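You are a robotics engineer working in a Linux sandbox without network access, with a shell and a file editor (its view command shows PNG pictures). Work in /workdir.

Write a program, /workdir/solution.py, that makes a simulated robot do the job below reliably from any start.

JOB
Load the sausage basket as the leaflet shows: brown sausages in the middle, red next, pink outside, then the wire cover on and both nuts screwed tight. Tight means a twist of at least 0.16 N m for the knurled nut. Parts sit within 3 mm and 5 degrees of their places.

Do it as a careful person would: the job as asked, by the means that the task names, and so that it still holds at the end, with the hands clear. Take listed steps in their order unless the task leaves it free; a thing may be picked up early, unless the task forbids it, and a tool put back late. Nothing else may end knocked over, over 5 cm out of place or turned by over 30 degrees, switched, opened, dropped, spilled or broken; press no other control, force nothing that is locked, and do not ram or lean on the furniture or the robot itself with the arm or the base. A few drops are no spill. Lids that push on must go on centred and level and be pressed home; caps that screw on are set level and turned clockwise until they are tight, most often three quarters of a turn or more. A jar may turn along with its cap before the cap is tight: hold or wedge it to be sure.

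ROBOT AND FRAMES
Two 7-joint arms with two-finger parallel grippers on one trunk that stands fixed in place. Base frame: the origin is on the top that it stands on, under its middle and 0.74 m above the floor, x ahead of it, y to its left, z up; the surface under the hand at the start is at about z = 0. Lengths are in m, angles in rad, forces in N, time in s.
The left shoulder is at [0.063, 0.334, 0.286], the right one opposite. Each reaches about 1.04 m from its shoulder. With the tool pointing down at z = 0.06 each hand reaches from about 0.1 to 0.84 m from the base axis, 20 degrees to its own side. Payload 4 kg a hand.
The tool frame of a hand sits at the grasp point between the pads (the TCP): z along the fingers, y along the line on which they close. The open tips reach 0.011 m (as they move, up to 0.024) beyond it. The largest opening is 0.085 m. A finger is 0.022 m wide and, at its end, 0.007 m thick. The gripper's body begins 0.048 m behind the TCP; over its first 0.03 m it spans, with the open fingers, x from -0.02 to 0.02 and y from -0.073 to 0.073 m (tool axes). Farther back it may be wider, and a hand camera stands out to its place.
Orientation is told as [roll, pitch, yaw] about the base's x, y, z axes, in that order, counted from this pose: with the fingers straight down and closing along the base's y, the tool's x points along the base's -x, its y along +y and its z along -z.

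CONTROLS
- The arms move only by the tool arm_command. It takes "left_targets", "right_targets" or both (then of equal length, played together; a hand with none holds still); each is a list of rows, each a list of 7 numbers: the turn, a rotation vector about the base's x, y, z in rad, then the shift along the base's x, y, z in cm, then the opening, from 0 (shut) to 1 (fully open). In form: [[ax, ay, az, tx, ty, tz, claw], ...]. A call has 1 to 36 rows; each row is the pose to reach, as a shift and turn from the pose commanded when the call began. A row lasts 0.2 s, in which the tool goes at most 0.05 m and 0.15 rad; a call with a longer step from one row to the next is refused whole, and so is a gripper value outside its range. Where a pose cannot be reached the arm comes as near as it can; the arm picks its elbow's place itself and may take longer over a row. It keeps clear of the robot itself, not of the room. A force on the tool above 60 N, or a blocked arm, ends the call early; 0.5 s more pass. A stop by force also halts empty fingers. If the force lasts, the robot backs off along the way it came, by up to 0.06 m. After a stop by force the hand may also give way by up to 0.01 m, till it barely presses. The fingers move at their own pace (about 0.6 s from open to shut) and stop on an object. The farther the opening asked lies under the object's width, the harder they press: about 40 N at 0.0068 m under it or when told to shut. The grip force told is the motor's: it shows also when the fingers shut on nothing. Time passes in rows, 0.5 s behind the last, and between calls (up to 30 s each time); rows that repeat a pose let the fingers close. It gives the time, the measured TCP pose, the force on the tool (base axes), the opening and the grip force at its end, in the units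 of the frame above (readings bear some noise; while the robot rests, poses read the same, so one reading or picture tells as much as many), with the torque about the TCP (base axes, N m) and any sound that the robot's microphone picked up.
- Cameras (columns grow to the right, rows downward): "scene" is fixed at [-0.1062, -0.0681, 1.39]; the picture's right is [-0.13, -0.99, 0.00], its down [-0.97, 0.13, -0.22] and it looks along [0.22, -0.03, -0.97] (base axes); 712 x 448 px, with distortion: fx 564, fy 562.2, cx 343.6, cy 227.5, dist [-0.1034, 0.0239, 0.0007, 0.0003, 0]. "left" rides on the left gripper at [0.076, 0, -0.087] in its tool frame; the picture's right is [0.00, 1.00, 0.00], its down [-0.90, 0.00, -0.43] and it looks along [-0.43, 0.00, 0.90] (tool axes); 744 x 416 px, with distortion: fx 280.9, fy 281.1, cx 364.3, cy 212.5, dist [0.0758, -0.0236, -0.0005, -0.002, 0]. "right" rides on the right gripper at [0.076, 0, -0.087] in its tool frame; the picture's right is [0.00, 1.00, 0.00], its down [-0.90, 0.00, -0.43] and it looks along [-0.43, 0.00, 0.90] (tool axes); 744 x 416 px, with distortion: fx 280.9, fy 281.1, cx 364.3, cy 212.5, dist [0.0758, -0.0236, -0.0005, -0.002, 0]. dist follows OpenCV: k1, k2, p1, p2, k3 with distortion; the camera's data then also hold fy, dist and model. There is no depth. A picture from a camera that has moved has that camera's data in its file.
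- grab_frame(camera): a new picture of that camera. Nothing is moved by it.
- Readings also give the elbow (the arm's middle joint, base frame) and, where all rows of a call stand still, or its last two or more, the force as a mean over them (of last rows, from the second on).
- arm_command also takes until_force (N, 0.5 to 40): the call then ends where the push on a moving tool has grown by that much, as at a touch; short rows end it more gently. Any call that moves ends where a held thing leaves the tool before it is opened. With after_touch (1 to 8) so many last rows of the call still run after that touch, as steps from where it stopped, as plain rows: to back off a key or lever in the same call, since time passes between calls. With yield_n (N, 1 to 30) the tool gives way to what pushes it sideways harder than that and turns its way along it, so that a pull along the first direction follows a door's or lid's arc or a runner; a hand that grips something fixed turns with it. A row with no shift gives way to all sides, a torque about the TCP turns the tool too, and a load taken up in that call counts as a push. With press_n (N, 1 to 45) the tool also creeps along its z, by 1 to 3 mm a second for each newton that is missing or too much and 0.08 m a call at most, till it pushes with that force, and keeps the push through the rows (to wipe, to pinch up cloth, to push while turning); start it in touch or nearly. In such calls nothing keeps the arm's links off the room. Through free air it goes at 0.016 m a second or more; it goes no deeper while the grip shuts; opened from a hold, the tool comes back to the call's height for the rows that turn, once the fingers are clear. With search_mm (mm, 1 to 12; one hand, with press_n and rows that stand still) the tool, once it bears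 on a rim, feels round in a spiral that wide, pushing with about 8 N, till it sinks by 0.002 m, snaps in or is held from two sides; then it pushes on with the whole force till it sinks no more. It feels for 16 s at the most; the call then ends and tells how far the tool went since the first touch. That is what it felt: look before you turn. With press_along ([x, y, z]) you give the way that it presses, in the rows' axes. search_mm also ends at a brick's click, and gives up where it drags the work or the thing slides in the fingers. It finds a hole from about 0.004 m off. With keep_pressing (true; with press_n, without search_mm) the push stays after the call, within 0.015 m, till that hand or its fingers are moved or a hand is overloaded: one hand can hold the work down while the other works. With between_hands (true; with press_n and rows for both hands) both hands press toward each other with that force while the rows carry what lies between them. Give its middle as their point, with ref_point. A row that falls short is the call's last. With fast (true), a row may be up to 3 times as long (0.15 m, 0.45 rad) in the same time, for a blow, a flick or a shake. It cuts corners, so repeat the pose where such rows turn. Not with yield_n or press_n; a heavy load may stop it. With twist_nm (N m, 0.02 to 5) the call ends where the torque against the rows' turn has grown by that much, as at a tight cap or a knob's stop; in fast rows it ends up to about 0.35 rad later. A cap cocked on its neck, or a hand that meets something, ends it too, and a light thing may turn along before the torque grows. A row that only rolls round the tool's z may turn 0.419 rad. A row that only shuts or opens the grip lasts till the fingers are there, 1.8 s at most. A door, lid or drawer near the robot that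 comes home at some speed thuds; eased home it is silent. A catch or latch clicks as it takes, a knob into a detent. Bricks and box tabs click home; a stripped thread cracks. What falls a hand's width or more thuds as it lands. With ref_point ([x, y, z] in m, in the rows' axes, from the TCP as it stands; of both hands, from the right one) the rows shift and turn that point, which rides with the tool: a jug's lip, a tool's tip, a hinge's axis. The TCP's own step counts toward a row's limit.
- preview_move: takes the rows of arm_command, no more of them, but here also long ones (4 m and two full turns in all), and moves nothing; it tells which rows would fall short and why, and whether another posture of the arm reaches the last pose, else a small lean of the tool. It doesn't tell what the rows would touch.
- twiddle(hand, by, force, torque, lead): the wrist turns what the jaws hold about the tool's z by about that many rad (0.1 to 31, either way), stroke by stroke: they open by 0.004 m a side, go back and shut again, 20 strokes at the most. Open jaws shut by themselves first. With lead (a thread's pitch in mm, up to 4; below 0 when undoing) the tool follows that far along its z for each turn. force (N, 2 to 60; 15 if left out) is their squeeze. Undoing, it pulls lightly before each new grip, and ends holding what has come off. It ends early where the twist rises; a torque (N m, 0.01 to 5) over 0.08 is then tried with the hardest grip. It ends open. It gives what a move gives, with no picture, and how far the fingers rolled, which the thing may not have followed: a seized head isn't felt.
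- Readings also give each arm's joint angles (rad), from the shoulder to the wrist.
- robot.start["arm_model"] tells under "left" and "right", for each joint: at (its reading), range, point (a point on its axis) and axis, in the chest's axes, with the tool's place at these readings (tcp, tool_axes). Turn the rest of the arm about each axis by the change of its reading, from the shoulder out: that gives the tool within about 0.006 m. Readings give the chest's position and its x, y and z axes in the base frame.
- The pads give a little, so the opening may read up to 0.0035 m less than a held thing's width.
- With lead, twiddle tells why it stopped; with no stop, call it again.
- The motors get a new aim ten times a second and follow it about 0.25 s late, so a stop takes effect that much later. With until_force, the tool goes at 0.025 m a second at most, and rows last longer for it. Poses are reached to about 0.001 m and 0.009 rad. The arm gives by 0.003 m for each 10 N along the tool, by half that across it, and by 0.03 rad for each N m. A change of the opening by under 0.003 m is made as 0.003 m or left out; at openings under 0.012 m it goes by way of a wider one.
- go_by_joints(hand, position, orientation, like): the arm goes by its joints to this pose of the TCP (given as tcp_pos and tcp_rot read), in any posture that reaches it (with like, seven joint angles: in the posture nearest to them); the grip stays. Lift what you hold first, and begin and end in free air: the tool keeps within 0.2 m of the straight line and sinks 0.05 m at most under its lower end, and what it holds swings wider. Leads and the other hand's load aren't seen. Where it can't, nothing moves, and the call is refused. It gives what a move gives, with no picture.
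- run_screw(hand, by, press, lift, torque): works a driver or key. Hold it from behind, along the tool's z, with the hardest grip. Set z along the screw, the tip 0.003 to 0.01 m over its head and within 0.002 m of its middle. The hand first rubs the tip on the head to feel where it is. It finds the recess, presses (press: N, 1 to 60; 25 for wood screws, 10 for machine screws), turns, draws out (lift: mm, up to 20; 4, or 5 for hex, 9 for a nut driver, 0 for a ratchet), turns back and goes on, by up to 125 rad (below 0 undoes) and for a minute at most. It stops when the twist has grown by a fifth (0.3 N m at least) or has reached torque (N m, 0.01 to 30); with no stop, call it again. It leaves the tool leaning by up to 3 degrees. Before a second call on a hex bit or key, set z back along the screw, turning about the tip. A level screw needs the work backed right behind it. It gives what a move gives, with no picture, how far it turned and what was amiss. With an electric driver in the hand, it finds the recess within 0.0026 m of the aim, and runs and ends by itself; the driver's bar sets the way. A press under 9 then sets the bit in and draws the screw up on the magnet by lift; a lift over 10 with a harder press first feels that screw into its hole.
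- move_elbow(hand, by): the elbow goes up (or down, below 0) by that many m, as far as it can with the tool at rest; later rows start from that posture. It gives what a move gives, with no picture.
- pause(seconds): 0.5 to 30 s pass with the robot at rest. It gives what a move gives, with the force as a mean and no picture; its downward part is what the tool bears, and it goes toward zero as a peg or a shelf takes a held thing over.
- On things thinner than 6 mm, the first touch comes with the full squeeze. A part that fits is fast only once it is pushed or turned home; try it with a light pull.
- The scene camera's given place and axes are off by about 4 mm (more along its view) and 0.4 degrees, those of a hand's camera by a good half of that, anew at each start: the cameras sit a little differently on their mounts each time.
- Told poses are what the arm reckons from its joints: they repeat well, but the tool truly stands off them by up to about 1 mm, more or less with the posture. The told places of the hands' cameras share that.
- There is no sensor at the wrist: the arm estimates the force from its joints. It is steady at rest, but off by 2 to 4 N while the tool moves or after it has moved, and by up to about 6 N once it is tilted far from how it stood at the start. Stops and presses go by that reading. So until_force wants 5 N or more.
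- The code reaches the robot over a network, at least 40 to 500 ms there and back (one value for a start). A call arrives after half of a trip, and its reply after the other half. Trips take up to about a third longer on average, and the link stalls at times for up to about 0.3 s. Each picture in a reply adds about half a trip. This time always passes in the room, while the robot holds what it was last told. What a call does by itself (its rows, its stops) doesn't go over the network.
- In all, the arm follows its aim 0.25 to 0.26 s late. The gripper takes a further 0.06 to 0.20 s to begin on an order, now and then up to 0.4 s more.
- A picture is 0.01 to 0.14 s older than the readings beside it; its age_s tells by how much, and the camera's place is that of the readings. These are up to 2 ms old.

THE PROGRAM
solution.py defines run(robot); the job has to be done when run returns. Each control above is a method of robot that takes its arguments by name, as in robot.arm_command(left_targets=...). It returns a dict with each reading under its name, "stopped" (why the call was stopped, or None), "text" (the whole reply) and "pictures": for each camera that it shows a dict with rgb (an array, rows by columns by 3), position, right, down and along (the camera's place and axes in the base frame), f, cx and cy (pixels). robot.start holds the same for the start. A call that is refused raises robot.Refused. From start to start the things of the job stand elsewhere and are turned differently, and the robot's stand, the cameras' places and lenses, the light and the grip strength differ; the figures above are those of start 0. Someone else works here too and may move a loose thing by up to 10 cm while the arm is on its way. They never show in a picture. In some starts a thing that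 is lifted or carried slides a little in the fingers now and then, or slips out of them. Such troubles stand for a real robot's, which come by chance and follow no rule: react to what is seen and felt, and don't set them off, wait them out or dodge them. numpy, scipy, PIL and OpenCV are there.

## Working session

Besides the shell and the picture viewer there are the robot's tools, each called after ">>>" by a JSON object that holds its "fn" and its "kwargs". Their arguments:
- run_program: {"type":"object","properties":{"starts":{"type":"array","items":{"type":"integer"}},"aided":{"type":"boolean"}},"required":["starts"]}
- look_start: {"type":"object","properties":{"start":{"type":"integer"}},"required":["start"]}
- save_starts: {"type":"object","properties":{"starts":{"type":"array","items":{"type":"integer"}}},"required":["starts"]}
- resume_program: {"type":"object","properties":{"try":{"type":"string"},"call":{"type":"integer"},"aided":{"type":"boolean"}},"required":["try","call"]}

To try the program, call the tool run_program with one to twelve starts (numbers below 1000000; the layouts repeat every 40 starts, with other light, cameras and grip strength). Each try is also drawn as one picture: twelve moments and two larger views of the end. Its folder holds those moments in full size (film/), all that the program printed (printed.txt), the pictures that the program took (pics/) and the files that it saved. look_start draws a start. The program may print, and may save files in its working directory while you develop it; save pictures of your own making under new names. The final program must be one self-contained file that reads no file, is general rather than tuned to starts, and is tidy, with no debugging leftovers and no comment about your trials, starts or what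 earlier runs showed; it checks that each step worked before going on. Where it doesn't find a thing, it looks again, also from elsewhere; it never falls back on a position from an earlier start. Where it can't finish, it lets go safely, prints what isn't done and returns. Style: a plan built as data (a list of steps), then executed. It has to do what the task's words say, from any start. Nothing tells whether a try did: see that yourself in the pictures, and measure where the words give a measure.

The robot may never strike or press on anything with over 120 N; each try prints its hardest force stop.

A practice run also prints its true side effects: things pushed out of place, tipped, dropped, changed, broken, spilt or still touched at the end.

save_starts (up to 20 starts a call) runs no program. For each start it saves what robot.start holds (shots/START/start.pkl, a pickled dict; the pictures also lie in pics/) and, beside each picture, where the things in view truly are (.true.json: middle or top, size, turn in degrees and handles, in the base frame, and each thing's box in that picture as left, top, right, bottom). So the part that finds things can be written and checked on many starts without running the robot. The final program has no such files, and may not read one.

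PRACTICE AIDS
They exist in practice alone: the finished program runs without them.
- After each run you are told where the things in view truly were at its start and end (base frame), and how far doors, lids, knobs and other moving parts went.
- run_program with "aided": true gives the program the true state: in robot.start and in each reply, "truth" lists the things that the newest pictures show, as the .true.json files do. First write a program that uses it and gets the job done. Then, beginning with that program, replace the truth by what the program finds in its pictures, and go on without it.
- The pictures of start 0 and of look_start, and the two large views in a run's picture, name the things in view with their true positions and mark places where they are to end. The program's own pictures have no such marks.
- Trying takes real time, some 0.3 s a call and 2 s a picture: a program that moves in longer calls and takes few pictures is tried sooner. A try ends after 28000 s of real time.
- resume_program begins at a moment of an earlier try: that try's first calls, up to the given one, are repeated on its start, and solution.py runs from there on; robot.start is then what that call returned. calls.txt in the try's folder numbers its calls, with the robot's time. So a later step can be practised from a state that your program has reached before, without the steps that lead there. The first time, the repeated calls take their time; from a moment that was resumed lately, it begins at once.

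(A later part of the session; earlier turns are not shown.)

```bash
cd /workdir; cat src/c_things.py src/d_view.py
```

```text
# ---------------------------------------------------------------- things, and ways to take them

BASKET_BARS = [bar for side in (1, -1) for bar in (
    ((-0.137, side * 0.060 - 0.003, 0.004), (0.137, side * 0.060 + 0.003, 0.022)),
    ((side * 0.127 - 0.010, -0.057, 0.004), (side * 0.127 + 0.010, 0.057, 0.0125)),
    ((-0.117, side * 0.033 - 0.005, 0.004), (0.117, side * 0.033 + 0.005, 0.0135)))]
WIRE_RADIUS = 0.00125
COVER_WIRES = ([((-0.127, y, 0.002), (0.127, y, 0.002)) for y in (0.0501, 0.0331, 0.0161, -0.0161, -0.0331, -0.0501)]
               + [((x, -0.05, 0.006), (x, 0.05, 0.006)) for x in (0.04, -0.04)]
               + [((x, y, 0.0026), (x, 5 * y, 0.0026)) for x in (0.127, -0.127) for y in (0.01, -0.01)])


@dataclass(eq=False)
class Thing:
    """Sausages and nuts have their frame in the middle, basket and cover at the underside."""
    kind: str
    frame: np.ndarray
    turned: float = None    # how far a nut is screwed on, once its thread has caught
    tight: bool = False
    doubt: float = 0.01     # how far off the frame may be
    seen: bool = False      # whether the newest picture showed it
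    held: bool = False
    placed: bool = False    # whether an inspection found it in its seat
    lost: bool = False

    @property
    def place(self):
        return self.frame[:3, 3]

    def solids(self):
        frame = self.frame
        if self.kind in SAUSAGES:
            return [box(frame, -SAUSAGE_HALF * X, SAUSAGE_HALF * X, SAUSAGE_RADIUS)]
        if self.kind == "nut":
            return [box(frame, (-0.005, -0.005, -0.001), (0.005, 0.005, 0.001), 0.007)]
        if self.kind == "cover":
            return [box(frame, (-0.13, -0.052, 0), (0.13, 0.052, 0.003)),
                    box(frame, (-0.05, -0.009, 0.006), (0.05, 0.009, 0.043))]
        return ([box(frame, *bar) for bar in BASKET_BARS]
                + [box(frame, (-0.117, y - 0.005, 0), (0.117, y + 0.005, 0.027)) for y in (0.033, -0.033)]
                + [box(frame, (x, 0, 0), (x, 0, STUD_SHOULDER - 0.007), 0.007) for x in (STUD_X, -STUD_X)])

    def blinds(self):
        """The solids that hide what lies behind them."""
        if self.kind != "cover":
            return self.solids()
        return self.solids()[1:] + [box(self.frame, *np.sort(wire, 0), WIRE_RADIUS) for wire in COVER_WIRES]


@dataclass(eq=False)
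class Goal:
    """Where a thing is to go: a frame on another thing or, without one, on the table."""
    seat: np.ndarray
    base: Thing = None

    @property
    def frame(self):
        return self.base.frame @ self.seat if self.base else self.seat


@dataclass
class Grip:
    """How the fingers take one kind of thing."""
    width: float        # the opening that reads when it is held
    squeeze: float      # the opening to ask for
    ready: float        # the opening on the way down
    release: float      # the opening that lets it go
    middle: float       # the height in the thing's frame that the fingers aim at
    depth: float        # how far below that the tips go
    floor: float        # how far below that a corner of the tips may go
    yaws: tuple
    rolls: tuple
    shifts: tuple
    outline: list       # the thing as balls, in its frame

    def tool(self, pitch, shift=0.0):
        """The tool's pose in the thing's frame."""
        axes = turn(1, pitch) @ DOWN
        depth = min(self.depth, self.floor - 0.011 * abs(np.sin(pitch)))
        tip = np.array([shift, 0, self.middle]) + axes[:, 2] * depth / np.cos(pitch)
        return pose(tip - finger_reach(self.width) * axes[:, 2], axes)

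    def load(self, in_hand):
        """The held thing as balls in the tool frame."""
        balls = np.array(self.outline, float)
        return [np.column_stack([carry(in_hand, balls[:, :3]), balls[:, 3]])]


GRIPS = dict.fromkeys(SAUSAGES, Grip(
    0.0223, 0.0195, 0.036, 0.029, 0.0, 0.0065, 0.009, (0, np.pi), (0, 0.15, -0.15, 0.3, -0.3), (0, 0.012, -0.012),
    [(x, 0, 0, SAUSAGE_RADIUS) for x in np.linspace(-SAUSAGE_HALF, SAUSAGE_HALF, 5)]))
GRIPS["cover"] = Grip(
    0.018, 0.0, 0.04, 0.034, HANDLE_Z, 0.012, 0.016, (0, np.pi), (0,), (0,),
    [(x, y, 0.003, 0.003) for x in np.linspace(-0.134, 0.134, 7) for y in (-0.05, 0.05)])
GRIPS["nut"] = Grip(
    0.0248, 0.0, 0.04, 0.033, 0.0, 0.004, 0.006, tuple(np.arange(12) * np.pi / 6), (0,), (0,),
    [(0, 0, 0, 0.008)])
PITCHES = (0, 0.15, -0.15, 0.3, -0.3, 0.45, -0.45, 0.6, -0.6, 0.8, -0.8)
SKEWS = ((0.0, None), (0.45, 0.055), (0.9, 0.08))   # wide fingers set askew turn a sausage their way as they shut
NEAR, HOVER = 0.028, 0.075


def approach(tool):
    """The poses from which a hand comes to a tool pose: from afar along its fingers, then straight down."""
    near = shifted(tool, NEAR * Z)
    return [shifted(near, -HOVER * tool[:3, 2]), near, tool]


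@dataclass
class Reach:
    """A way to bring a hand to a frame: the frame is turned by `variant`, and the tool stands at `tool` in that."""
    cost: float
    target: object
    variant: np.ndarray
    tool: np.ndarray
    joints: np.ndarray
    opening: float
    sweep: float

    def tool_at(self, frame):
        return frame @ self.variant @ self.tool


def screwed(tool, centre, angle):
    """A tool pose turned clockwise about the upright through a point, going down with the thread."""
    axes = turn(2, -angle)
    return pose(centre - axes @ centre - Z * NUT_LEAD * angle / (2 * np.pi), axes) @ tool


def easiest_reach(space, targets, tool, variants, start, bound=np.inf, sweep=0.0):
    """Of (target, frame, small solids) and (cost, variant), the cheapest Reach under the bound, or None.

    With a sweep, the hand must also be able to turn that far about the target.
    """
    best = None
    for (cost, variant), (target, frame, small) in itertools.product(variants, targets):
        tools = approach(frame @ variant @ tool)
        tools += [screwed(tools[2], frame[:3, 3], a) for a in np.linspace(0, sweep, int(np.ceil(sweep / 0.5)) + 1)[1:]]
        if cost >= bound or not all(0.25 < norm(space.arm.stretch(t)) < 0.72 for t in tools):
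            continue
        gap = min(space.hand_gap(t) for t in tools[:2] + tools[3:])
        fit = min(space.hand_gap(t, small) for t in tools[2:]) if gap > 0.008 else -1
        if fit < -0.007 or space.hand_gap(tools[2]) < -0.0005:
            continue
        cost += 30 * max(0.025 - gap, 0) + 400 * max(0.001 - fit, 0)
        found = space.posture(tools) if cost < bound else None
        if found:
            cost += found[0] + 0.03 * norm(found[1] - start)
            if cost < bound:
                best, bound = Reach(cost, target, variant, tool, found[1], space.opening, sweep), cost
    return best


def variants_of(yaws, rolls=(0,)):
    return [(2 * abs(roll), pose(axes=turn(2, yaw) @ turn(0, roll)) @ pose(0.025 * max(abs(roll) - 0.17, 0) * Z))
            for roll in rolls for yaw in yaws]


def leaflet_solid(frame, half_width=0.21):
    """A leaflet that leans back from the middle of its front foot."""
    return box(frame @ pose(axes=turn(1, np.pi / 6)), (0, -half_width, -0.05), (0.15, half_width, 0.305))


def tall_things(edge, leaflet):
    """Fence, leaflets and the next job's gear; a leaflet that is not yet seen may stand anywhere at the back."""
    room = np.eye(4)
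    return [box(room, (-2, -3, -1), (2, edge - 0.02, 3)), box(room, (0.9, -3, -1), (2, 3, 3)),
            box(room, (0.1, edge + 0.94, -1), (2, 3, 0.25)), leaflet_solid(flat(0.44, edge + 1.18, 0, 0), 0.4),
            leaflet_solid(flat(0.44, edge + 0.4, 0, 0), 0.4) if leaflet is None else leaflet_solid(leaflet)]



# ---------------------------------------------------------------- pictures

def ramp(values, zero, one):
    return np.clip((values - zero) / (one - zero), 0, 1)


def grid(xs, ys, z):
    return np.stack(np.broadcast_arrays(xs[:, None], ys, z), -1)


def struck(eye, points, solids, margin=0.0, beyond=0.0):
    """Which sight lines to the points, or that much farther, pass through one of the solids."""
    hit = np.zeros(points.shape[:-1], bool)
    lengths = norm(points - eye)
    for centre, axes, half, radius in solids:
        start, way = (eye - centre) @ axes, (points - eye) @ axes / lengths[..., None] + 1e-9
        near = -start / way - (half + radius + margin) / abs(way)
        far = -start / way + (half + radius + margin) / abs(way)
        hit |= np.maximum(near.max(-1), 0) < np.minimum(far.min(-1), lengths + beyond)
    return hit


class Camera:
    """A lens at a place; its frame has x to the picture's right, y down and z along the view."""

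    def __init__(self, picture, frame=None):
        axes = np.column_stack([picture[name] for name in ("right", "down", "along")])
        self.frame = pose(picture["position"], axes) if frame is None else frame
        self.focus, self.centre = np.array([picture["f"], picture["fy"]]), np.array([picture["cx"], picture["cy"]])
        self.lens, self.size = picture["dist"], np.array(picture["rgb"].shape[1::-1])

    @property
    def eye(self):
        return self.frame[:3, 3]

    def project(self, points):
        """Pixels; what lies far outside of the picture gets a pixel outside of it."""
        local = carry(inverse(self.frame), points)
        plane = local[..., :2] / np.maximum(local[..., 2:], 1e-3)
        x, y, square = plane[..., 0], plane[..., 1], (plane ** 2).sum(-1)
        k1, k2, p1, p2, k3 = self.lens
        bent = plane * (1 + square * (k1 + square * (k2 + square * k3)))[..., None]
        bent += np.stack([2 * p1 * x * y + p2 * (square + 2 * x * x), 2 * p2 * x * y + p1 * (square + 2 * y * y)], -1)
        wide = np.sqrt(square) > 1.1 * norm(self.size / 2 / self.focus)
        return np.where(wide[..., None], -99.0, bent * self.focus + self.centre)

    def sees(self, points, blinds, margin=0.0):
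        seen = (abs(self.project(points) - self.size / 2) < self.size / 2 - 5).all(-1)
        seen[seen] = ~struck(self.eye, points[seen], blinds, margin)
        return seen


class View(Camera):
    """A picture, with how much each pixel looks like each material. Colours are judged against the blue table."""

    def __init__(self, picture, frame=None):
        super().__init__(picture, frame)
        self.rgb = cv2.GaussianBlur(picture["rgb"].astype(np.float32), (0, 0), 0.5)
        logs = np.log(self.rgb + 10)
        tones = np.dstack([logs[..., 0] - logs[..., 1], logs[..., 1] - logs[..., 2], logs.mean(-1)])
        ground = grid(np.arange(-0.06, 0.7, 0.01), np.arange(-0.9, 0.6, 0.01), 0.0)
        samples = self.sample(tones, self.project(ground[self.sees(ground, []) & (unit(self.eye - ground)[..., 2] > 0.4)]))
        samples = samples if len(samples) > 100 else tones[::8, ::8].reshape(-1, 3)
        samples = samples[samples[:, 2] > np.percentile(samples[:, 2], 90) - 1.2]
        warmth = samples[:, :2].sum(1)
        table = np.median(samples[warmth < np.percentile(warmth, 10) + 0.08], 0)
        self.tones = tones - table.astype(np.float32) + np.float32([-0.19, -0.11, 0])
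        red, yellow, light = np.moveaxis(self.tones, -1, 0)
        blue = ramp(red + yellow, -0.08, -0.22)
        self.materials = {
            "table": blue,
            "pink": np.dstack([ramp(red, -0.05, 0.07), 3 * ramp(red, -0.1, 0.12)]) * ramp(yellow - red, 0.25, 0.1)[..., None],
            "brown": np.dstack([ramp(red, 0.05, 0.15), 2 * ramp(red, -0.1, 0.25)]),
            "red": ramp(red, 0.12, 0.35),
            "brass": np.dstack([5 * np.maximum(yellow - np.maximum(red, 0) / 3 - 0.05, 0) * np.exp(light),
                                2 * light * ramp(yellow - np.maximum(red, 0), -0.02, 0.04) * (1 - blue)]),
            "dark": (1 - blue) * ramp(light, 0.1, -0.2) * ramp(red, 0.15, 0.07),
            "pale": (1 - blue) * ramp(light, -0.3, 0.05) * ramp(red, 0.2, 0.1)}

    @staticmethod
    def sample(image, pixels):
        rows = pixels.astype(np.float32).reshape(-1, pixels.shape[-2], 2)
        values = cv2.remap(image, rows, None, cv2.INTER_LINEAR, borderMode=cv2.BORDER_REPLICATE) if rows.size else image[:0]
        return values.reshape(pixels.shape[:-1] + image.shape[2:])

    def edges(self, material, pixels, depth):
        """Along rows of pixels half a pixel apart: how clearly the material, judged over `depth` of them, ends at each."""
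        slope = norm(np.gradient(self.sample(self.rgb, pixels), axis=1)) * 2
        sharp = (slope / (ndimage.maximum_filter1d(slope, 2 * depth + 1, axis=1) + 1e-3)) ** 4
        if material is None:
            return sharp * ramp(slope, 2, 14)
        side = np.r_[np.ones(depth - 1) / (depth - 1), 0]
        signs = np.atleast_3d(self.sample(self.materials[material], pixels))
        step = ndimage.correlate1d(signs, np.r_[side, 0, -side[::-1]], axis=1).max(-1)
        return sharp * ramp(slope, 1, 5) * ramp(ndimage.maximum_filter1d(step, 3, axis=1), 0.05, 0.45)


# ---------------------------------------------------------------- outlines
# An outline is an array with three vectors for each of its points: place, direction, and the way out of the thing.

def straight(start, end, out, spacing=0.004):
    count = int(norm(np.subtract(end, start)) / spacing) + 2
    places = np.linspace(start, end, 2 * count + 1)[1::2]
    return np.stack(np.broadcast_arrays(places, unit(np.subtract(end, start)), unit(np.array(out, float))), 1)


def circle(centre, radius, axis=Z, count=28):
    first = unit(np.cross(axis, X if abs(axis[0]) < 0.7 else Y))
    angles = np.linspace(0, 2 * np.pi, count, endpoint=False)[:, None]
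    out = first * np.cos(angles) + np.cross(axis, first) * np.sin(angles)
    return np.stack([centre + abs(radius) * out, np.cross(axis, out), np.sign(radius) * out], 1)


def rod_outline(eye, start, end, radius, spacing=0.004):
    along = unit(np.subtract(end, start))
    toward = eye - start - along * ((eye - start) @ along)
    lean = min(radius / (norm(toward) + 1e-9), 1)
    outs = [lean * unit(toward) + side * np.sqrt(1 - lean ** 2) * np.cross(along, unit(toward)) for side in (1, -1)]
    return np.vstack([straight(start + radius * out, end + radius * out, out, spacing) for out in outs])


def bar_outline(eye, low, high):
    """The edges of a box between a face that shows and one that does not."""
    corners, parts = np.array([low, high]), []
    shows = [eye < corners[0], eye > corners[1]]
    for along, first, second in itertools.product(range(3), (0, 1), (0, 1)):
        i, j = (along + 1) % 3, (along + 2) % 3
        if shows[first][i] != shows[second][j]:
            ends, out = corners.copy(), np.zeros(3)
            ends[:, i], ends[:, j], out[[i, j]] = corners[first, i], corners[second, j], (first - 0.5, second - 0.5)
            parts.append(straight(*ends, out, 0.005))
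    return np.vstack(parts)


def sausage_outline(eye):
    radius = 0.97 * SAUSAGE_RADIUS
    parts = [rod_outline(eye, -SAUSAGE_HALF * X, SAUSAGE_HALF * X, radius)]
    for end in (SAUSAGE_HALF * X, -SAUSAGE_HALF * X):
        lean, toward = radius / norm(eye - end), unit(eye - end)
        rim = circle(end + radius * lean * toward, radius * np.sqrt(1 - lean ** 2), toward)
        parts.append(rim[(rim[:, 0] - end) @ end > 0])
    return np.vstack(parts)


def nut_outline(eye):
    """The top's rim and bore, and the near side of the knurl's lower rim."""
    lower = circle(-0.0022 * Z, 0.0119)
    return np.vstack([circle(0.008 * Z, 0.01185), circle(0.008 * Z, -0.00345, count=14),
                      lower[((eye - lower[:, 0]) * lower[:, 2]).sum(1) > 0]])


def cover_outline(eye):
    wires = [rod_outline(eye, np.array(start), np.array(end), WIRE_RADIUS, 0.008) for start, end in COVER_WIRES]
    eyelets = [circle(np.array([x, 0, 0.003]), r, count=n) for x in (STUD_X, -STUD_X) for r, n in ((0.0092, 28), (-0.0038, 14))]
    return np.vstack(wires + eyelets)


def basket_outline(eye):
    edges = np.vstack([bar_outline(eye, *bar) for bar in BASKET_BARS])
    beside = edges[:, 0] + 0.001 * edges[:, 2]
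    return edges[~struck(eye, beside, Thing("basket", np.eye(4)).solids(), beyond=1.0)]


def leaflet_outline(eye):
    up = turn(1, np.pi / 6) @ Z * 0.3
    return np.vstack([straight(-0.21 * Y, 0.21 * Y, -X - Z, 0.01)]
                     + [straight(y * Y, y * Y + up, y * Y, 0.01) for y in (0.21, -0.21)])


THICKNESS = {"pink": 0.005, "brown": 0.004, "red": 0.004, "brass": 0.0015, "dark": 0.002, "pale": 0.001, None: 0.001}
EDGE_BIAS = 0.5     # pixels by which all edges of a thing may seem moved outward


@dataclass
class Match:
    frame: np.ndarray
    share: float = 0.0      # how much of the outline is in sight
    agreement: float = 0.0  # how well that part lies on edges of the picture
    doubt: float = 1.0      # how far off that may still leave the thing's ends


def moved(frame, by):
    return frame @ pose(by[:3], Rotation.from_rotvec(by[3:6]).as_matrix())


def match(view, outline, material, frame, spread, blinds, reach=0.008):
    """Moves a frame, within the spread of its three shifts and three turns, till its outline lies on the picture's edges."""
    stiffness, total = np.diag(np.r_[spread, EDGE_BIAS] ** -2), np.zeros(7)
    for width in (reach, reach / 3, 0.0):
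        line = outline(carry(inverse(frame), view.eye))
        seen = view.sees(carry(frame, line[:, 0]), blinds, 0.001)
        if seen.sum() < 12:
            return Match(frame)
        places, along, out = np.moveaxis(line[seen], 1, 0)
        pixels = view.project(carry(frame, places))
        flows = np.stack([view.project(carry(frame, places + 1e-5 * axis)) - pixels for axis in np.eye(3)], -1) / 1e-5
        normals = unit(np.einsum("nij,nj->ni", flows, along) @ [[0, 1], [-1, 0]])
        normals *= np.sign(np.einsum("ni,nij,nj->n", normals, flows, out))[:, None]
        gains = np.einsum("ni,nij->nj", normals, flows)
        slopes = np.column_stack([gains, np.cross(places, gains), np.ones(len(gains))])
        first = np.clip(width / 2 * norm(gains), 1.2, 14)
        depth = int(np.clip(2 * THICKNESS[material] * np.median(norm(gains)), 3, 18))
        offsets = np.arange(-int(5 * first.max()) - depth, int(5 * first.max()) + depth + 1) / 2
        edges = view.edges(material, pixels[:, None] + offsets[:, None] * normals[:, None], depth)
        step = np.zeros(7)
        for narrowing in (1, 1, 0.7, 0.7, 0.5, 0.5):
            blur = np.maximum(first * narrowing, 0.9)
            pull = edges * np.exp(-0.5 * ((offsets - (slopes @ step)[:, None]) / blur[:, None]) ** 2)
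            targets = pull @ offsets / (pull.sum(1) + 1e-9)
            weights = 0.4 * pull.sum(1) / (pull.sum(1) + 1) / blur ** 2
            step = np.linalg.solve(slopes.T * weights @ slopes + stiffness, slopes.T * weights @ targets - stiffness @ total)
        frame, total = moved(frame, step), total + np.r_[step[:6], 0]
    found = (edges * np.exp(-0.5 * ((offsets - (slopes @ step)[:, None]) / np.maximum(0.0006 * norm(gains), 1)[:, None]) ** 2)).max(1)
    sides = np.maximum(unit(gains[:, :2]) @ [[1, -1, 0, 0], [0, 0, 1, -1]], 0) ** 2
    agreement = np.prod((found @ sides + found.mean()) / (sides.sum(0) + 1)) ** 0.25
    errors = np.sqrt(np.diag(np.linalg.inv(0.4 * slopes.T @ slopes + stiffness)))
    doubt = np.hypot(max(*errors[:2], errors[5] * abs(line[:, 0, 0]).max()), 0.004 * norm(frame[:3, 3] - view.eye))
    return Match(frame, seen.mean(), agreement, doubt)


def pad_outline(opening):
    """The clear edges of both finger pads, in the tool frame."""
    tip, parts = finger_reach(opening), []
    for side in (1, -1):
        for start, end, out in (((-11, 0, -6), (-11, 0, -34), -X), ((4, 0, 0), (-4, 0, 0), Z), ((11, 1, -3), (11, 6, -3), Z),
                                ((11, 2, -37.5), (11, 6, -37.5), -Z), ((11, 7, -5), (11, 7, -35), Y),
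                                ((11, 1.5, -5), (11, 1.5, -35), -Y)):
            ends = (np.array([start, end]) / 1000 + (0, opening / 2, tip)) * (1, side, 1)
            parts.append(straight(*ends, out * (1, side, 1), 0.002))
    return np.vstack(parts)


def finger_blinds(tool, opening):
    """What a hand's own fingers hide from its camera."""
    tip, half, blinds = finger_reach(opening), opening / 2, []
    for side in (1, -1):
        own = tool @ pose((0, side * half, tip), np.diag([1, side, 1]))
        blinds += [box(own, (-0.01, 0.0012, -0.06), (0.01, 0.007, -0.002)), box(own, (-0.007, 0.007, -0.06), (0.007, 0.016, -0.016)),
                   box(own, (-0.014, 0.002, -0.08), (0.014, 0.02, -0.046))]
        knuckle, joint = carry(own, (0, 0.02, -0.056)), carry(tool, (0, side * 0.05, -0.075))
        blinds += [rod(knuckle + x * tool[:3, 0], joint + x * tool[:3, 0], 0.009) for x in (0.006, -0.006)]
    return blinds


def true_mount(picture, tool, opening):
    """The camera's frame on its tool, corrected by where the finger pads show; None if they are not made out."""
    view = View(picture)
    told = inverse(view.frame) @ tool
    pads = pad_outline(opening) @ told[:3, :3].T + np.outer((1, 0, 0), told[:3, 3])
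    best = max((match(view, lambda eye: pads, None, shifted(view.frame, view.frame[:3, :2] @ step), [0.004] * 6, [], 0.005)
                for step in itertools.product((0, 0.003, -0.003), repeat=2)), key=lambda found: found.agreement)
    return inverse(best.frame @ told) @ view.frame if best.agreement > 0.65 else None
```

```bash
cd /workdir; cat src/e_table.py src/f_body.py
```

```text
# ---------------------------------------------------------------- finding things

@dataclass
class Looks:
    """How one kind of thing shows in pictures."""
    outline: object
    material: str
    rests: tuple        # how it can lie on the table or a board: (height, lean)
    seats: tuple        # and how in the basket
    spread: tuple       # how far it is looked for: three shifts and three turns
    planes: tuple       # the heights at which a new one is sought; all but the first only at the basket
    turns: int          # at how many headings
    sides: tuple        # how far inside and outside of its outline the material is compared
    share: float        # how much of a new one must be in sight
    proof: float        # and how well that must agree
    count: int


LOOKS = {kind: Looks(sausage_outline, kind, ((SAUSAGE_RADIUS, 0), (SAUSAGE_RADIUS + BOARD, 0), (0.0173, 0.14), (0.0173, -0.14)), ((SLOT_Z, 0),),
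                     (0.01, 0.01, 0.006, 1e-4, 0.1, 0.15), (0.016, 0.04), 24, (0.005, 0.005), 0.8, 0.66, 2)
         for kind in SAUSAGES}
LOOKS["nut"] = Looks(nut_outline, "brass", ((NUT_HEIGHT / 2, 0), (NUT_HEIGHT / 2 + BOARD, 0)), ((STARTED_NUT_Z, 0), (TIGHT_NUT_Z, 0)),
                     (0.01, 0.01, 0.005, 0.1, 0.1, 1e-4), (0.01, 0.052, 0.03), 1, (0.003, 0.004), 0.7, 0.7, 2)
LOOKS["cover"] = Looks(cover_outline, "pale", ((0, 0),), ((STUD_SHOULDER, 0),),
                       (0.008, 0.008, 0.008, 0.05, 0.05, 0.05), (0.0, STUD_SHOULDER, 0.02), 90, (0.001, 0.005), 0.6, 0.66, 1)
LOOKS["basket"] = Looks(basket_outline, "dark", ((0, 0),), (),
                        (0.01, 0.01, 0.001, 0.005, 0.005, 0.05), (0.0,), 60, (0.003, 0.009), 0.5, 0.57, 1)
LEAFLET = Looks(leaflet_outline, "pale", ((0, 0),), (), (0.02, 0.02, 0.002, 0.003, 0.003, 0.05), (0.0,), 90, (0.01, 0.01), 0.4, 0.45, 1)
CELL, FINE = 0.01, 0.0025
POOR, FAIR = 0.33, 0.42     # agreements at which a known thing is given up, and kept
AFAR = 0.24                 # from nearer than this, the hand's shade falsifies colours


def laid_level(view, frame, height):
    """The level frame at a height that shows at the same place in the picture."""
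    sight = frame[:3, 3] - view.eye
    return flat(*(view.eye + sight * (height - view.eye[2]) / sight[2]), heading(frame))


def refit(view, looks, frame, blinds, doubt=None, in_basket=False):
    """The best match near a frame. One picture tells depth poorly, so lying still or at rest goes before other poses."""
    def fit(start, spread, reach):
        return match(view, looks.outline, looks.material, start, np.minimum(looks.spread, spread), blinds, reach)

    free = fit(frame, 1, looks.spread[0])
    if not free.share:
        return free
    slack = 0.0005 + 0.003 * norm(frame[:3, 3] - view.eye)
    options = [(free.agreement - (0.07 if in_basket else 0.15), free)]
    for height, lean in looks.seats if in_basket else looks.rests:
        if abs(height - free.frame[2, 3]) < 0.015:
            start = laid_level(view, free.frame, height) @ pose(axes=turn(1, lean))
            rest = fit(start, (1, 1, slack, 0.005, 0.005 + 0.3 * abs(lean), 1), 0.003)
            options.append((rest.agreement - 0.01 - 0.2 * abs(lean) - 2 * abs(height - frame[2, 3]), rest))
    if doubt:
        doubt = max(doubt, 0.001) + slack / 2
        still = fit(frame, (doubt, doubt, slack / 2, 0.005, 0.005, doubt / 0.15), 0.004)
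        options.append((still.agreement - 0.2 * abs(frame[2, 0]), Match(still.frame, still.share, still.agreement, free.doubt)))
    return max(options, key=lambda option: option[0])[1]


def refit_held(view, looks, frame, blinds):
    """The best match of a thing between the fingers, where it can only slide along the pads and swing."""
    def fit(start, slide, swing):
        spread = np.minimum(looks.spread, (slide, 0.0005, slide, 0.004, swing, 0.004))
        return match(view, looks.outline, looks.material, start, spread, blinds, max(slide, 0.003))

    options = [(fit(frame, 0.001, 0.004), 0), (fit(frame, 0.008, 0.004), 0.03), (fit(frame, 0.008, 0.15), 0.08)]
    if max(found.agreement for found, _ in options) < POOR:
        options += [(fit(moved(frame, (x, 0, z, 0, swing, 0)), 0.008, 0.15), 0.15)
                    for x, z, swing in itertools.product((-0.024, -0.008, 0.008, 0.024), (0, -0.01), (0, 0.25, -0.25))]
    return max(options, key=lambda option: option[0].agreement - option[1])[0]


def likely_frames(view, looks, cells, open_to_view, height, most):
    """The frames at which the picture, laid flat over the table's cells, fits a thing's outline best."""
    line = looks.outline(5 * Z)
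    line = line[line[:, 0, 2] < 0.04]
    fine = grid(*(np.arange(cells[0, 0, i], cells[-1, -1, i], FINE) for i in (0, 1)), height + np.median(line[:, 0, 2]))
    picture = np.minimum(np.atleast_3d(view.sample(view.materials[looks.material], view.project(fine)))[..., 0], 1)
    picture = cv2.GaussianBlur(picture * cv2.resize(open_to_view.astype(np.float32), picture.shape[::-1]), (0, 0), 0.7)
    half = int((norm(line[:, 0]).max() + looks.sides[1]) / FINE) + 2
    yaws, scores = np.linspace(-np.pi / 2, np.pi / 2, looks.turns, endpoint=False), []
    for yaw in yaws:
        kernel = np.zeros((2 * half + 1,) * 2, np.float32)
        for side, weight in ((-looks.sides[0], 1), (looks.sides[1], -1)):
            spots = (line[:, 0] + side * unit(line[:, 2] * (1, 1, 0))) @ turn(2, yaw).T
            np.add.at(kernel, tuple(np.rint(spots[:, :2] / FINE).astype(int).T + half), weight / len(line))
        scores.append(cv2.filter2D(picture, -1, kernel, borderType=cv2.BORDER_CONSTANT))
    best, which = np.max(scores, 0), np.argmax(scores, 0)
    peaks = np.argwhere((best == ndimage.maximum_filter(best, 13)) & (best > max(0.12, 0.5 * best.max() * (looks.count == 1))))
    return [flat(*fine[i, j, :2], height, yaws[which[i, j]]) for i, j in sorted(peaks, key=lambda p: -best[tuple(p)])[:most]]


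def sausage_colour(view, frame, blinds):
    spots = carry(frame, grid(np.linspace(-0.04, 0.04, 15), np.array([-0.005, 0, 0.005]), 0.0).reshape(-1, 3))
    spots = spots[view.sees(spots, blinds)]
    if len(spots) < 15:
        return None
    red, _, light = np.median(view.sample(view.tones, view.project(spots)), 0)
    return "red" if red > 0.43 else "pink" if light - 1.5 * red > -0.1 else "brown"


def table_edge(view):
    """Where the table ends on the right, next to the fence."""
    ys = np.arange(-1.2, -0.3, 0.005)
    blue = view.sample(view.materials["table"], view.project(grid(np.arange(-0.05, 0.7, 0.01), ys, 0.0)))
    return ys[ndimage.correlate1d(blue.mean(0), [-1] * 10 + [0] + [1] * 10).argmax()]


class Table:
    """What is known of the table and the things on it."""

    def __init__(self, scene):
        self.edge, self.things = table_edge(scene), []
        self.leaflet = Thing("leaflet", None, doubt=0.02)
        self.cells = grid(np.arange(-0.06, 0.68, CELL), self.edge + np.arange(0, 0.88, CELL), 0.0)
        self.bare = np.zeros(self.cells.shape[:2], bool)
        self.interest = np.zeros(self.bare.shape)     # how much each cell is worth a look
        self.middle = np.array([0.25, self.edge + 0.36, 0])
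        self.wonder(self.middle, 0.4)

    @property
    def basket(self):
        return next((thing for thing in self.things if thing.kind == "basket"), None)

    def of(self, kind):
        return [thing for thing in self.things if thing.kind == kind and not thing.lost]

    def missing(self):
        return [kind for kind in ("basket", "cover", *SAUSAGES, "nut") if len(self.of(kind)) < LOOKS[kind].count]

    def tall(self):
        return tall_things(self.edge, self.leaflet.frame)

    def solids(self, but=None):
        return [solid for thing in self.things if thing is not but for solid in thing.solids()]

    def blinds(self, thing, but=()):
        """What the things hide of one of them."""
        others = [solid for other in self.things if other not in (thing, *but) and not other.lost for solid in other.blinds()]
        return others + (thing.blinds()[:1] if thing.kind == "cover" else [])

    def in_basket(self, thing):
        basket = self.basket
        return thing.kind != "basket" and bool(basket) and (abs(carry(inverse(basket.frame), thing.place)) < (0.14, 0.05, 0.07)).all()

    def riders(self):
        """The things in and on the basket."""
        return [thing for thing in self.things if self.in_basket(thing) and not thing.held]

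    def pinned(self):
        """The things that are held in the basket by others."""
        riders = self.riders()
        kinds = SAUSAGES * any(thing.kind == "cover" for thing in riders) + ("cover",) * any(thing.turned for thing in riders)
        return [thing for thing in riders if thing.kind in kinds]

    def wonder(self, place, radius):
        """Makes the cells round a place, and less so all others, worth a look."""
        self.interest = np.maximum(self.interest, 0.03 + ramp(norm((self.cells - place)[..., :2]), radius + 0.05, radius))

    def lose(self, thing):
        """Forgets where a thing is; the basket is kept, for what lies in it."""
        thing.lost = True
        self.wonder(thing.place, 0.12)
        self.things = [other for other in self.things if not other.lost or other.kind == "basket"]

    def update(self, view, blinds, inspection=False):
        """Takes in a picture of a hand's camera: follows the known things, and seeks the missing ones.

        What is placed already goes with the basket, and is only judged anew at an inspection.
        """
        open_to_view = self.chart(view, blinds, 0.62)
        blinds = blinds + self.tall()
        for thing in self.things:
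            thing.seen = False
        for kinds in (("basket",), ("cover",), (*SAUSAGES, "nut")):
            for thing in [thing for kind in kinds for thing in self.of(kind) if not thing.held and (inspection or not thing.placed)]:
                if thing not in self.pinned() and not (thing in self.riders() and self.basket.lost):
                    self.follow(view, thing, blinds)
            for kind in kinds:
                self.seek(view, kind, open_to_view, blinds)
        self.interest[open_to_view & (norm(self.cells - view.eye) < 0.5)] *= 0.1

    def chart(self, view, blinds, farthest):
        """Finds the leaflet and notes where the table is bare; gives the cells that are open to view."""
        near = (norm(self.cells - view.eye) < farthest) & (unit(view.eye - self.cells)[..., 2] > 0.45)
        open_to_view, leaflet = near & view.sees(self.cells + 0.015 * Z, blinds), self.leaflet
        starts = [leaflet.frame] if leaflet.frame is not None else [
            start for start in likely_frames(view, LEAFLET, self.cells, open_to_view, 0.0, 12)
            if start[0, 0] > 0.9 and start[0, 3] > 0.38 and start[1, 3] < self.edge + 0.65]
        for found in sorted((refit(view, LEAFLET, start, blinds) for start in starts), key=lambda found: -found.agreement):
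            if found.agreement > LEAFLET.proof and found.share > LEAFLET.share and found.doubt < leaflet.doubt:
                leaflet.frame, leaflet.doubt = found.frame, found.doubt
                break
        open_to_view &= view.sees(self.cells + 0.015 * Z, self.tall())
        clear = open_to_view & view.sees(self.cells, blinds + self.solids(), 0.005)
        self.bare[clear] = view.sample(view.materials["table"], view.project(self.cells))[clear] > 0.4
        return open_to_view

    def follow(self, view, thing, blinds):
        """Corrects a known thing's frame, or gives it up if it is plainly not there."""
        looks, blinds = LOOKS[thing.kind], blinds + self.blinds(thing)
        found = refit(view, looks, thing.frame, blinds, thing.doubt, self.in_basket(thing))
        plain, shift = found.share > 0.6 * looks.share and found.doubt < 0.004, norm(found.frame[:3, 3] - thing.place)
        if found.agreement > FAIR and found.share > 0.1 and shift < 0.003 + 2 * thing.doubt * plain \
                or found.agreement > looks.proof and plain:
            thing.seen = found.doubt < 0.004
            if found.doubt < 2 * max(thing.doubt, 0.001) or shift > 3 * found.doubt:
                self.settle(thing, found)
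            if thing.kind in SAUSAGES and plain and AFAR < norm(thing.place - view.eye) < 0.5 and thing not in self.riders():
                thing.kind = sausage_colour(view, thing.frame, blinds) or thing.kind
        elif plain and (found.agreement < POOR or shift > 0.003 + 2 * thing.doubt) and not thing.turned:
            self.lose(thing)

    def settle(self, thing, found):
        """Gives a thing a new frame; what lies in the basket goes along with it."""
        for rider in self.riders() if thing is self.basket else ():
            rider.frame = found.frame @ inverse(thing.frame) @ rider.frame
        thing.frame, thing.doubt, thing.seen, thing.lost = found.frame, found.doubt, True, False

    def seek(self, view, kind, open_to_view, blinds):
        """Adds the things of a kind that the picture shows and that are not yet known."""
        looks = LOOKS[kind]
        for height in looks.planes:
            if kind not in self.missing() or not open_to_view.any() or height > looks.planes[0] and not self.riders():
                return
            for start in likely_frames(view, looks, self.cells, open_to_view, height, 5 * looks.count):
                if (kind in self.missing() and not self.taken(view, kind, start)
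                        and (height == looks.planes[0] or norm(start[:3, 3] - self.basket.place) < 0.16)):
                    self.admit(view, Thing(kind, start), blinds)

    def taken(self, view, kind, frame):
        """Whether what shows at a frame is a thing that is known already."""
        others = [solid for thing in self.things if thing.kind != "basket" for solid in thing.blinds()[:1]]
        return LOOKS[kind].count > 1 and struck(view.eye, frame[None, :3, 3], others, beyond=0.06)[0]

    def admit(self, view, thing, blinds):
        """Takes a thing for real if its outline and its colour are borne out."""
        looks, old = LOOKS[thing.kind], self.basket if thing.kind == "basket" else None
        riders = self.riders() if old else []
        if old and abs(wrap(heading(thing.frame) - heading(old.frame))) > np.pi / 2:
            thing.frame = thing.frame @ flat(0, 0, 0, np.pi)
        blinds = blinds + self.blinds(thing, riders)
        blinds += [solid for rider in riders for solid in Thing(rider.kind, thing.frame @ inverse(old.frame) @ rider.frame).blinds()]
        found = refit(view, looks, thing.frame, blinds, None, self.in_basket(thing))
        if found.agreement > POOR:
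            found = refit(view, looks, laid_level(view, found.frame, thing.place[2]), blinds, None, self.in_basket(thing))
        if (found.agreement < looks.proof or found.share < looks.share * (0.6 if riders else 1) or found.doubt > 0.005
                or self.taken(view, thing.kind, found.frame)
                or thing.kind in SAUSAGES and sausage_colour(view, found.frame, blinds) != thing.kind):
            return
        self.settle(old or thing, found)
        self.things += [] if old else [thing]
        for other in self.of("brown") if thing.kind == "cover" else ():
            if not other.held and other not in self.riders() and distance(other.place, thing.solids()[1:]) < 0.02:
                self.lose(other)    # that was the cover's wooden handle

    def free_spots(self, thing):
        """Goals on bare table with room round them, the nearest to the basket first."""
        random, room = np.random.default_rng(0), ndimage.distance_transform_edt(np.pad(self.bare, 1))[1:-1, 1:-1] * CELL
        balls = np.array(GRIPS[thing.kind].outline, float)[:, :3]
        solids, spots = self.solids(thing) + TRUNK + self.tall(), []
        for cell in random.permutation(self.cells[room > 0.02])[:1500]:
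            frame = flat(*cell[:2], LOOKS[thing.kind].rests[0][0], random.uniform(0, np.pi))
            points = carry(frame, np.vstack([balls, balls * (1, 0, 1)]))
            under = ndimage.map_coordinates(room, ((points - self.cells[0, 0]) / CELL).T[:2], order=1)
            if under.min() > 0.02 and cell[1] < self.edge + 0.7 and distance(points, solids).min() > 0.03:
                spots.append(Goal(frame))
        return sorted(spots, key=lambda spot: norm(spot.frame[:3, 3] - self.basket.place - 0.1 * X))[:200:5]

# ---------------------------------------------------------------- moving

class Body:
    """The robot's controls, in terms of poses."""

    def __init__(self, robot):
        self.robot, self.reply = robot, robot.start
        self.asked = dict.fromkeys(HANDS, FULL_OPENING)
        self.random = np.random.default_rng(0)

    def joints(self, hand):
        return np.array(self.reply[hand + "_joint angles"])

    def tool(self, hand):
        return pose(self.reply[hand + "_tcp_pos"], Rotation.from_euler("xyz", self.reply[hand + "_tcp_rot"]).as_matrix() @ DOWN)

    def opening(self, hand):
        return self.reply[hand + "_opening"]

    def call(self, control, **arguments):
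        """Runs a control and tells why it was stopped, if it was."""
        try:
            self.reply = getattr(self.robot, control)(**arguments)
        except self.robot.Refused as refusal:
            raise Trouble(f"{control} was refused: {refusal}") from None
        return self.reply["stopped"]

    def travel(self, hand, goal, space):
        """Goes to a posture by short joint moves along a clear route."""
        arm, here = ARMS[hand], self.joints(hand)
        for via in space.route(here, goal, self.random):
            for joints in np.linspace(here, via, int(abs(via - here)[:6].max() / 0.9) + 2)[1:]:
                tool = arm.tool(joints)
                stop = self.call("go_by_joints", hand=hand, position=tool[:3, 3].tolist(), like=joints.tolist(),
                                 orientation=Rotation.from_matrix(tool[:3, :3] @ DOWN).as_euler("xyz").tolist())
                if stop or norm(arm.balls(self.joints(hand))[0] - arm.balls(joints)[0]).max() > 0.03:
                    raise Trouble(stop or "the arm came to another posture")
            here = via

    def follow(self, hand, tools, opening=None, **options):
        """Sets the fingers, then goes through the poses, one a row; tells why it was stopped, if it was."""
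        here = self.tool(hand)
        if opening not in (None, self.asked[hand]):
            self.asked[hand], tools = opening, [here, *tools]
        rows = [[*Rotation.from_matrix(tool[:3, :3] @ here[:3, :3].T).as_rotvec().tolist(),
                 *(100 * (tool[:3, 3] - here[:3, 3])).tolist(), float(self.asked[hand] / FULL_OPENING)] for tool in tools]
        return self.call("arm_command", **{hand + "_targets": rows}, **options) if rows else None

    def line(self, hand, tool, step):
        """Poses from here to the tool pose, at most a step apart."""
        here = self.tool(hand)
        spin, shift = Rotation.from_matrix(tool[:3, :3] @ here[:3, :3].T).as_rotvec(), tool[:3, 3] - here[:3, 3]
        count = int(max(norm(shift) / step, norm(spin) / 0.1)) + 1
        return [pose(here[:3, 3] + shift * f, Rotation.from_rotvec(spin * f).as_matrix() @ here[:3, :3])
                for f in np.linspace(0, 1, count + 1)[1:]]

    def move(self, hand, tool, step=0.02, within=0.004):
        """Goes straight through free air, correcting until the pose reads right."""
        for _ in range(3):
            stop = self.follow(hand, self.line(hand, tool, step) + [tool])
            if stop:
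                raise Trouble(stop)
            if norm(self.tool(hand)[:3, 3] - tool[:3, 3]) < within:
                return
        if norm(self.tool(hand)[:3, 3] - tool[:3, 3]) > max(within, 0.0015):
            raise Trouble("the hand did not come to its pose")

    def lower(self, hand, tool, force):
        """Goes slowly down to the pose or to a touch; tells how far above the pose the hand is."""
        for _ in range(2):
            stop = self.follow(hand, self.line(hand, tool, 0.003), until_force=force)
            short = self.tool(hand)[2, 3] - tool[2, 3]
            if not stop or short < 0.003 or self.push(hand) > 4:
                break
        return short

    def push(self, hand):
        """The upward force on the resting tool."""
        self.call("pause", seconds=0.6)
        return self.reply[hand + "_mean force"][2]

    def fingers(self, hand, opening):
        self.follow(hand, [], opening)
```

```bash
cd /workdir; sed -n 1,250p src/g_job.py
```

```text
# ---------------------------------------------------------------- the job

SWEEPS = (3.0, 2.0, 1.4, 1.0, 0.6)      # strokes at a nut, as far as the room allows
START_TURN, RUN_DOWN, MOST_TURN = 0.5, 6.2 * 2 * np.pi, 8 * 2 * np.pi
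TIGHT_TWIST = 0.2
NUDGES = 0.0013 * np.array([(0, 0, 0), (1, 0, 0), (-1, 0, 0), (0, 1, 0), (0, -1, 0), (2, 0, 0), (-2, 0, 0)])
SURVEY_HEIGHTS, MOST_TRIES = (0.3, 0.38, 0.38) * 3, 10


@dataclass
class Hold:
    hand: str
    thing: Thing
    in_hand: np.ndarray     # the thing's frame in the tool frame


class Job:
    def __init__(self, robot):
        self.robot, self.body, self.hold = robot, Body(robot), None
        self.mounts, self.random = dict.fromkeys(HANDS), np.random.default_rng(0)
        scene = View(robot.start["pictures"]["scene"])
        self.table = Table(scene)
        self.rests = rest_postures(self.table.edge)
        for hand in HANDS:
            self.look(hand, robot.start)
        if self.table.leaflet.frame is None:
            self.table.chart(scene, TRUNK + [solid for hand in HANDS for solid in ARMS[hand].solids(self.body.joints(hand))], 2.0)

    # ---- looking

    def look(self, hand, reply=None, inspection=False):
        """Takes in a picture of a hand's camera: where the things are, and how the held one sits in the fingers."""
        body, hold = self.body, self.hold
        picture = (reply or self.robot.grab_frame(camera=hand))["pictures"][hand]
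        tool, opening = body.tool(hand), body.opening(hand)
        if self.mounts[hand] is None and not hold:
            self.mounts[hand] = true_mount(picture, tool, opening)
        view = View(picture, None if self.mounts[hand] is None else tool @ self.mounts[hand])
        blinds = own_blinds(hand, body.joints(hand), tool, opening, body.joints(other_hand(hand)))
        if hold:
            handle = Thing("cover", tool @ hold.in_hand).blinds()[:1] if hold.thing.kind == "cover" else []
            found = refit_held(view, LOOKS[hold.thing.kind], tool @ hold.in_hand, blinds + handle)
            if found.agreement > POOR:
                hold.in_hand = inverse(tool) @ found.frame
            hold.thing.frame = tool @ hold.in_hand
        self.table.update(view, blinds, inspection)

    def vantage(self, points, weights, height):
        """Takes a hand to where its camera, about that high, shows the most of some weighted points."""
        body, hold, picture = self.body, self.hold, self.robot.start["pictures"]["left"]
        weights, views, ways = weights / weights.sum(), [], []
        lens = inverse(Body(self.robot).tool("left")) @ Camera(picture).frame

        def gain(tool, blinds):
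            camera = Camera(picture, tool @ lens)
            return weights @ (camera.sees(points, blinds + self.table.tall(), 0.01) & (norm(points - camera.eye) < 1.3 * height))

        for aim in self.random.choice(points, 300, p=weights):
            axes = turn(2, self.random.uniform(0, 2 * np.pi)) @ turn(1, self.random.uniform(-0.2, 0.6)) @ DOWN
            sight = axes @ unit(Z - 0.2 * X)
            tool = pose(aim + sight * height / sight[2] - axes @ lens[:3, 3], axes)
            views.append((gain(tool, TRUNK + [box(tool, (-0.011, -0.06, -0.08), (0.011, 0.06, 0.015))]), tool))
        for (seen, tool), hand in itertools.product(sorted(views, key=lambda view: -view[0]), [hold.hand] if hold else HANDS):
            if sum(way[1] == hand for way in ways) < 8 and seen > max([way[0] for way in ways] + [0]):
                space = self.space(hand, body.opening(hand), self.load(hand))
                found = min(space.hand_gap(tool), tool[2, 3] - 0.1) > 0.035 and space.posture([tool])
                if found and found[0] < 1.5:
                    rest = self.rests[other_hand(hand)]
                    effort = norm(found[1] - body.joints(hand)) + norm(rest - body.joints(other_hand(hand)))
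                    seen = min(seen, gain(tool, own_blinds(hand, found[1], tool, body.opening(hand), rest)))
                    ways.append((seen - 0.05 * found[0] - 0.02 * effort, hand, found[1]))
        if not ways:
            raise Trouble("no place to look from")
        _, hand, joints = max(ways, key=lambda way: way[0])
        self.travel(hand, joints)
        return hand

    def survey(self, kinds):
        """Looks from new places till all things of these kinds are found."""
        table, heights = self.table, list(SURVEY_HEIGHTS)
        while set(kinds) & set(table.missing()):
            if not heights:
                table.wonder(table.middle, 0.4)
                raise Trouble("not found: " + ", ".join(table.missing()))
            cells = table.cells[::2, ::2].reshape(-1, 3) + 0.015 * Z
            weights = table.interest[::2, ::2].ravel() * (distance(cells, table.tall() + TRUNK) > 0.015)
            self.look(self.vantage(cells, weights + 1e-9, heights.pop()))

    def inspect(self, plan):
        """Looks at the basket from above, and notes what lies in its seat."""
        points = carry(self.table.basket.frame, grid(np.linspace(-0.14, 0.14, 9), np.linspace(-0.06, 0.06, 5), 0.03)).reshape(-1, 3)
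        self.look(self.vantage(points, np.ones(len(points)), 0.29), inspection=True)
        for step in plan if self.table.basket.seen else ():
            for thing in self.table.of(step.kind) if step.check is sits else ():
                if thing.seen:
                    thing.placed = any(lies_at(thing, goal, 0.004 if thing.placed else 0.0022) for goal in self.seats(step))

    # ---- moving

    def load(self, hand):
        hold = self.hold
        return GRIPS[hold.thing.kind].load(hold.in_hand) if hold and hold.hand == hand else ()

    def space(self, hand, opening, load=()):
        """The room for planning a hand's work, with the other arm at rest."""
        return Space(hand, self.table.tall(), self.rests[other_hand(hand)], opening, load)

    def travel(self, hand, joints):
        """Takes one hand to a posture, after the other has gone to rest."""
        body = self.body
        for who, goal in ((other_hand(hand), self.rests[other_hand(hand)]), (hand, joints)):
            if abs(body.joints(who) - goal).max() > (0.02 if who == hand else 0.15):
                space = Space(who, self.table.tall(), body.joints(other_hand(who)), body.opening(who), self.load(who))
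                body.travel(who, goal, space)
        if self.hold:
            self.check_hold()

    def rise(self):
        """Brings both hands up from among the things."""
        for hand in HANDS:
            tool = self.body.tool(hand)
            if tool[2, 3] < 0.115:
                self.body.follow(hand, self.body.line(hand, shifted(tool, 0.025 * Z), 0.01))
                tool = self.body.tool(hand)
                back = max(0.125 - tool[2, 3], 0) / tool[2, 2] * tool[:3, 2]
                self.body.follow(hand, self.body.line(hand, shifted(tool, back), 0.02))

    # ---- choosing

    def way_to_take(self, hand, things, tool, bound=np.inf, sweep=0.0, skew=SKEWS[0]):
        grip = GRIPS[things[0].kind]
        yaws = sorted({yaw + side * skew[0] for yaw in grip.yaws for side in (1, -1)})
        return easiest_reach(self.space(hand, skew[1] or grip.ready), [(t, t.frame, self.table.solids(t)) for t in things],
                             tool, variants_of(yaws, grip.rolls), self.body.joints(hand), bound, sweep)

    def way_to_put(self, hand, thing, goals, tool, bound=np.inf):
        grip, small = GRIPS[thing.kind], self.table.solids(thing)
        sweep = START_TURN if thing.kind == "nut" and goals[0].base else 0.0
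        return easiest_reach(self.space(hand, grip.release), [(goal, goal.frame, small) for goal in goals], tool,
                             variants_of(grip.yaws, grip.rolls[:3]), self.body.joints(hand), bound, sweep)

    def transfer(self, things, goals, bound=np.inf, skew=SKEWS[0]):
        """The easiest hand and way to take one of the things so that it can be put at one of the goals."""
        grip, best = GRIPS[things[0].kind], None
        for shift, pitch, hand in itertools.product(grip.shifts, PITCHES, HANDS):
            cost, tool = pitch_cost(pitch) + 30 * abs(shift), grip.tool(pitch, shift)
            put = self.way_to_put(hand, things[0], goals, tool, bound - cost)
            take = put and self.way_to_take(hand, things, tool, bound - cost - put.cost, skew=skew)
            if take:
                best, bound = (hand, take), cost + put.cost + take.cost
        return best

    # ---- handling

    def come_to(self, hand, reach):
        """Brings the open fingers down round a thing, looking twice on the way; gives the approach."""
        thing, kind, body = reach.target, reach.target.kind, self.body
        planned = reach.tool_at(thing.frame)
        body.fingers(hand, reach.opening)
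        self.travel(hand, reach.joints)
        for within in (0.004, 0.0008):
            self.look(hand)
            if not thing.seen and within > 0.001 and not thing.turned:
                self.table.lose(thing)
            tools = approach(reach.tool_at(thing.frame))
            if thing.lost or thing.kind != kind or apart(tools[2], planned):
                raise Trouble(f"the {kind} is not where it was")
            body.move(hand, tools[1], within=within)
        if kind in SAUSAGES and not self.table.in_basket(thing):     # go deep enough even if it lies lower than it seems
            tools[2] = shifted(tools[2], -np.clip(thing.place[2] - 0.017, 0, 0.0025) * Z)
        if body.lower(hand, tools[2], 8) > 0.005:
            raise Trouble(f"something is in the fingers' way at the {kind}")
        return tools

    def take(self, hand, reach):
        thing, body = reach.target, self.body
        tools = self.come_to(hand, reach)
        body.fingers(hand, GRIPS[thing.kind].squeeze)
        in_hand = inverse(body.tool(hand)) @ thing.frame @ pose(axes=reach.variant[:3, :3])
        in_hand[1, 3] = 0
        self.hold, thing.held, thing.placed = Hold(hand, thing, in_hand), True, False
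        self.check_hold()
        body.move(hand, tools[1], step=0.01)
        body.move(hand, tools[0])

    def check_hold(self):
        hold, grip = self.hold, GRIPS[self.hold.thing.kind]
        if abs(self.body.opening(hold.hand) - grip.width) > 0.002:
            self.table.lose(self.unhand())
            self.body.fingers(hold.hand, grip.ready)
            raise Trouble(f"the {hold.thing.kind} is not in the fingers")

    def unhand(self):
        """Notes that the held thing stays where the hand has it."""
        thing, frame = self.hold.thing, self.body.tool(self.hold.hand) @ self.hold.in_hand
        thing.frame, thing.doubt, thing.held, self.hold = flat(*frame[:3, 3], heading(frame)), 0.003, False, None
        return thing

    def bring(self, goals):
        """Carries the held thing to just above the easiest of the goals; gives its Reach, or None if there is none."""
        hold, body = self.hold, self.body
        for _ in range(3):
            reach = self.way_to_put(hold.hand, hold.thing, goals, inverse(hold.in_hand))
            if not reach:
                return None
            planned = reach.tool_at(reach.target.frame)
            self.travel(hold.hand, reach.joints)
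            if not apart(self.aim(reach), planned):
                body.move(hold.hand, approach(reach.tool_at(reach.target.frame))[1])
                return reach
        raise Trouble("the goal keeps changing")

    def aim(self, reach):
        """Looks, and gives the tool pose that puts the held thing at its goal."""
        self.check_hold()
        self.look(self.hold.hand)
        if reach.target.base and reach.target.base.lost:
            raise Trouble("the basket is not where it was")
        reach.tool = inverse(self.hold.in_hand)
        return reach.tool_at(reach.target.frame)

    def let_go(self):
        hand = self.hold.hand
        self.withdraw(hand, GRIPS[self.unhand().kind])

    def withdraw(self, hand, grip):
        body = self.body
        body.fingers(hand, grip.release)
        tools = approach(body.tool(hand))
        body.move(hand, tools[1], step=0.01)
        body.fingers(hand, grip.ready)
        body.move(hand, tools[0])

    def set_down(self, spots=None):
        """Puts the held thing on a free spot of the table."""
        hand, spots = self.hold.hand, spots or self.table.free_spots(self.hold.thing)
        reach = spots and self.bring(spots)
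        if not reach:
            raise Trouble(f"no free spot for the {self.hold.thing.kind}")
        self.body.lower(hand, shifted(reach.tool_at(reach.target.frame), -0.002 * Z), 6)
        self.let_go()
        self.look(hand)

    def fit(self, reach):
        """Lowers the held thing into its seat, aiming anew until it goes home."""
        hold, body = self.hold, self.body
        for nudge in NUDGES:
            tool = shifted(self.aim(reach), (reach.target.frame @ reach.variant)[:3, :3] @ nudge)
```

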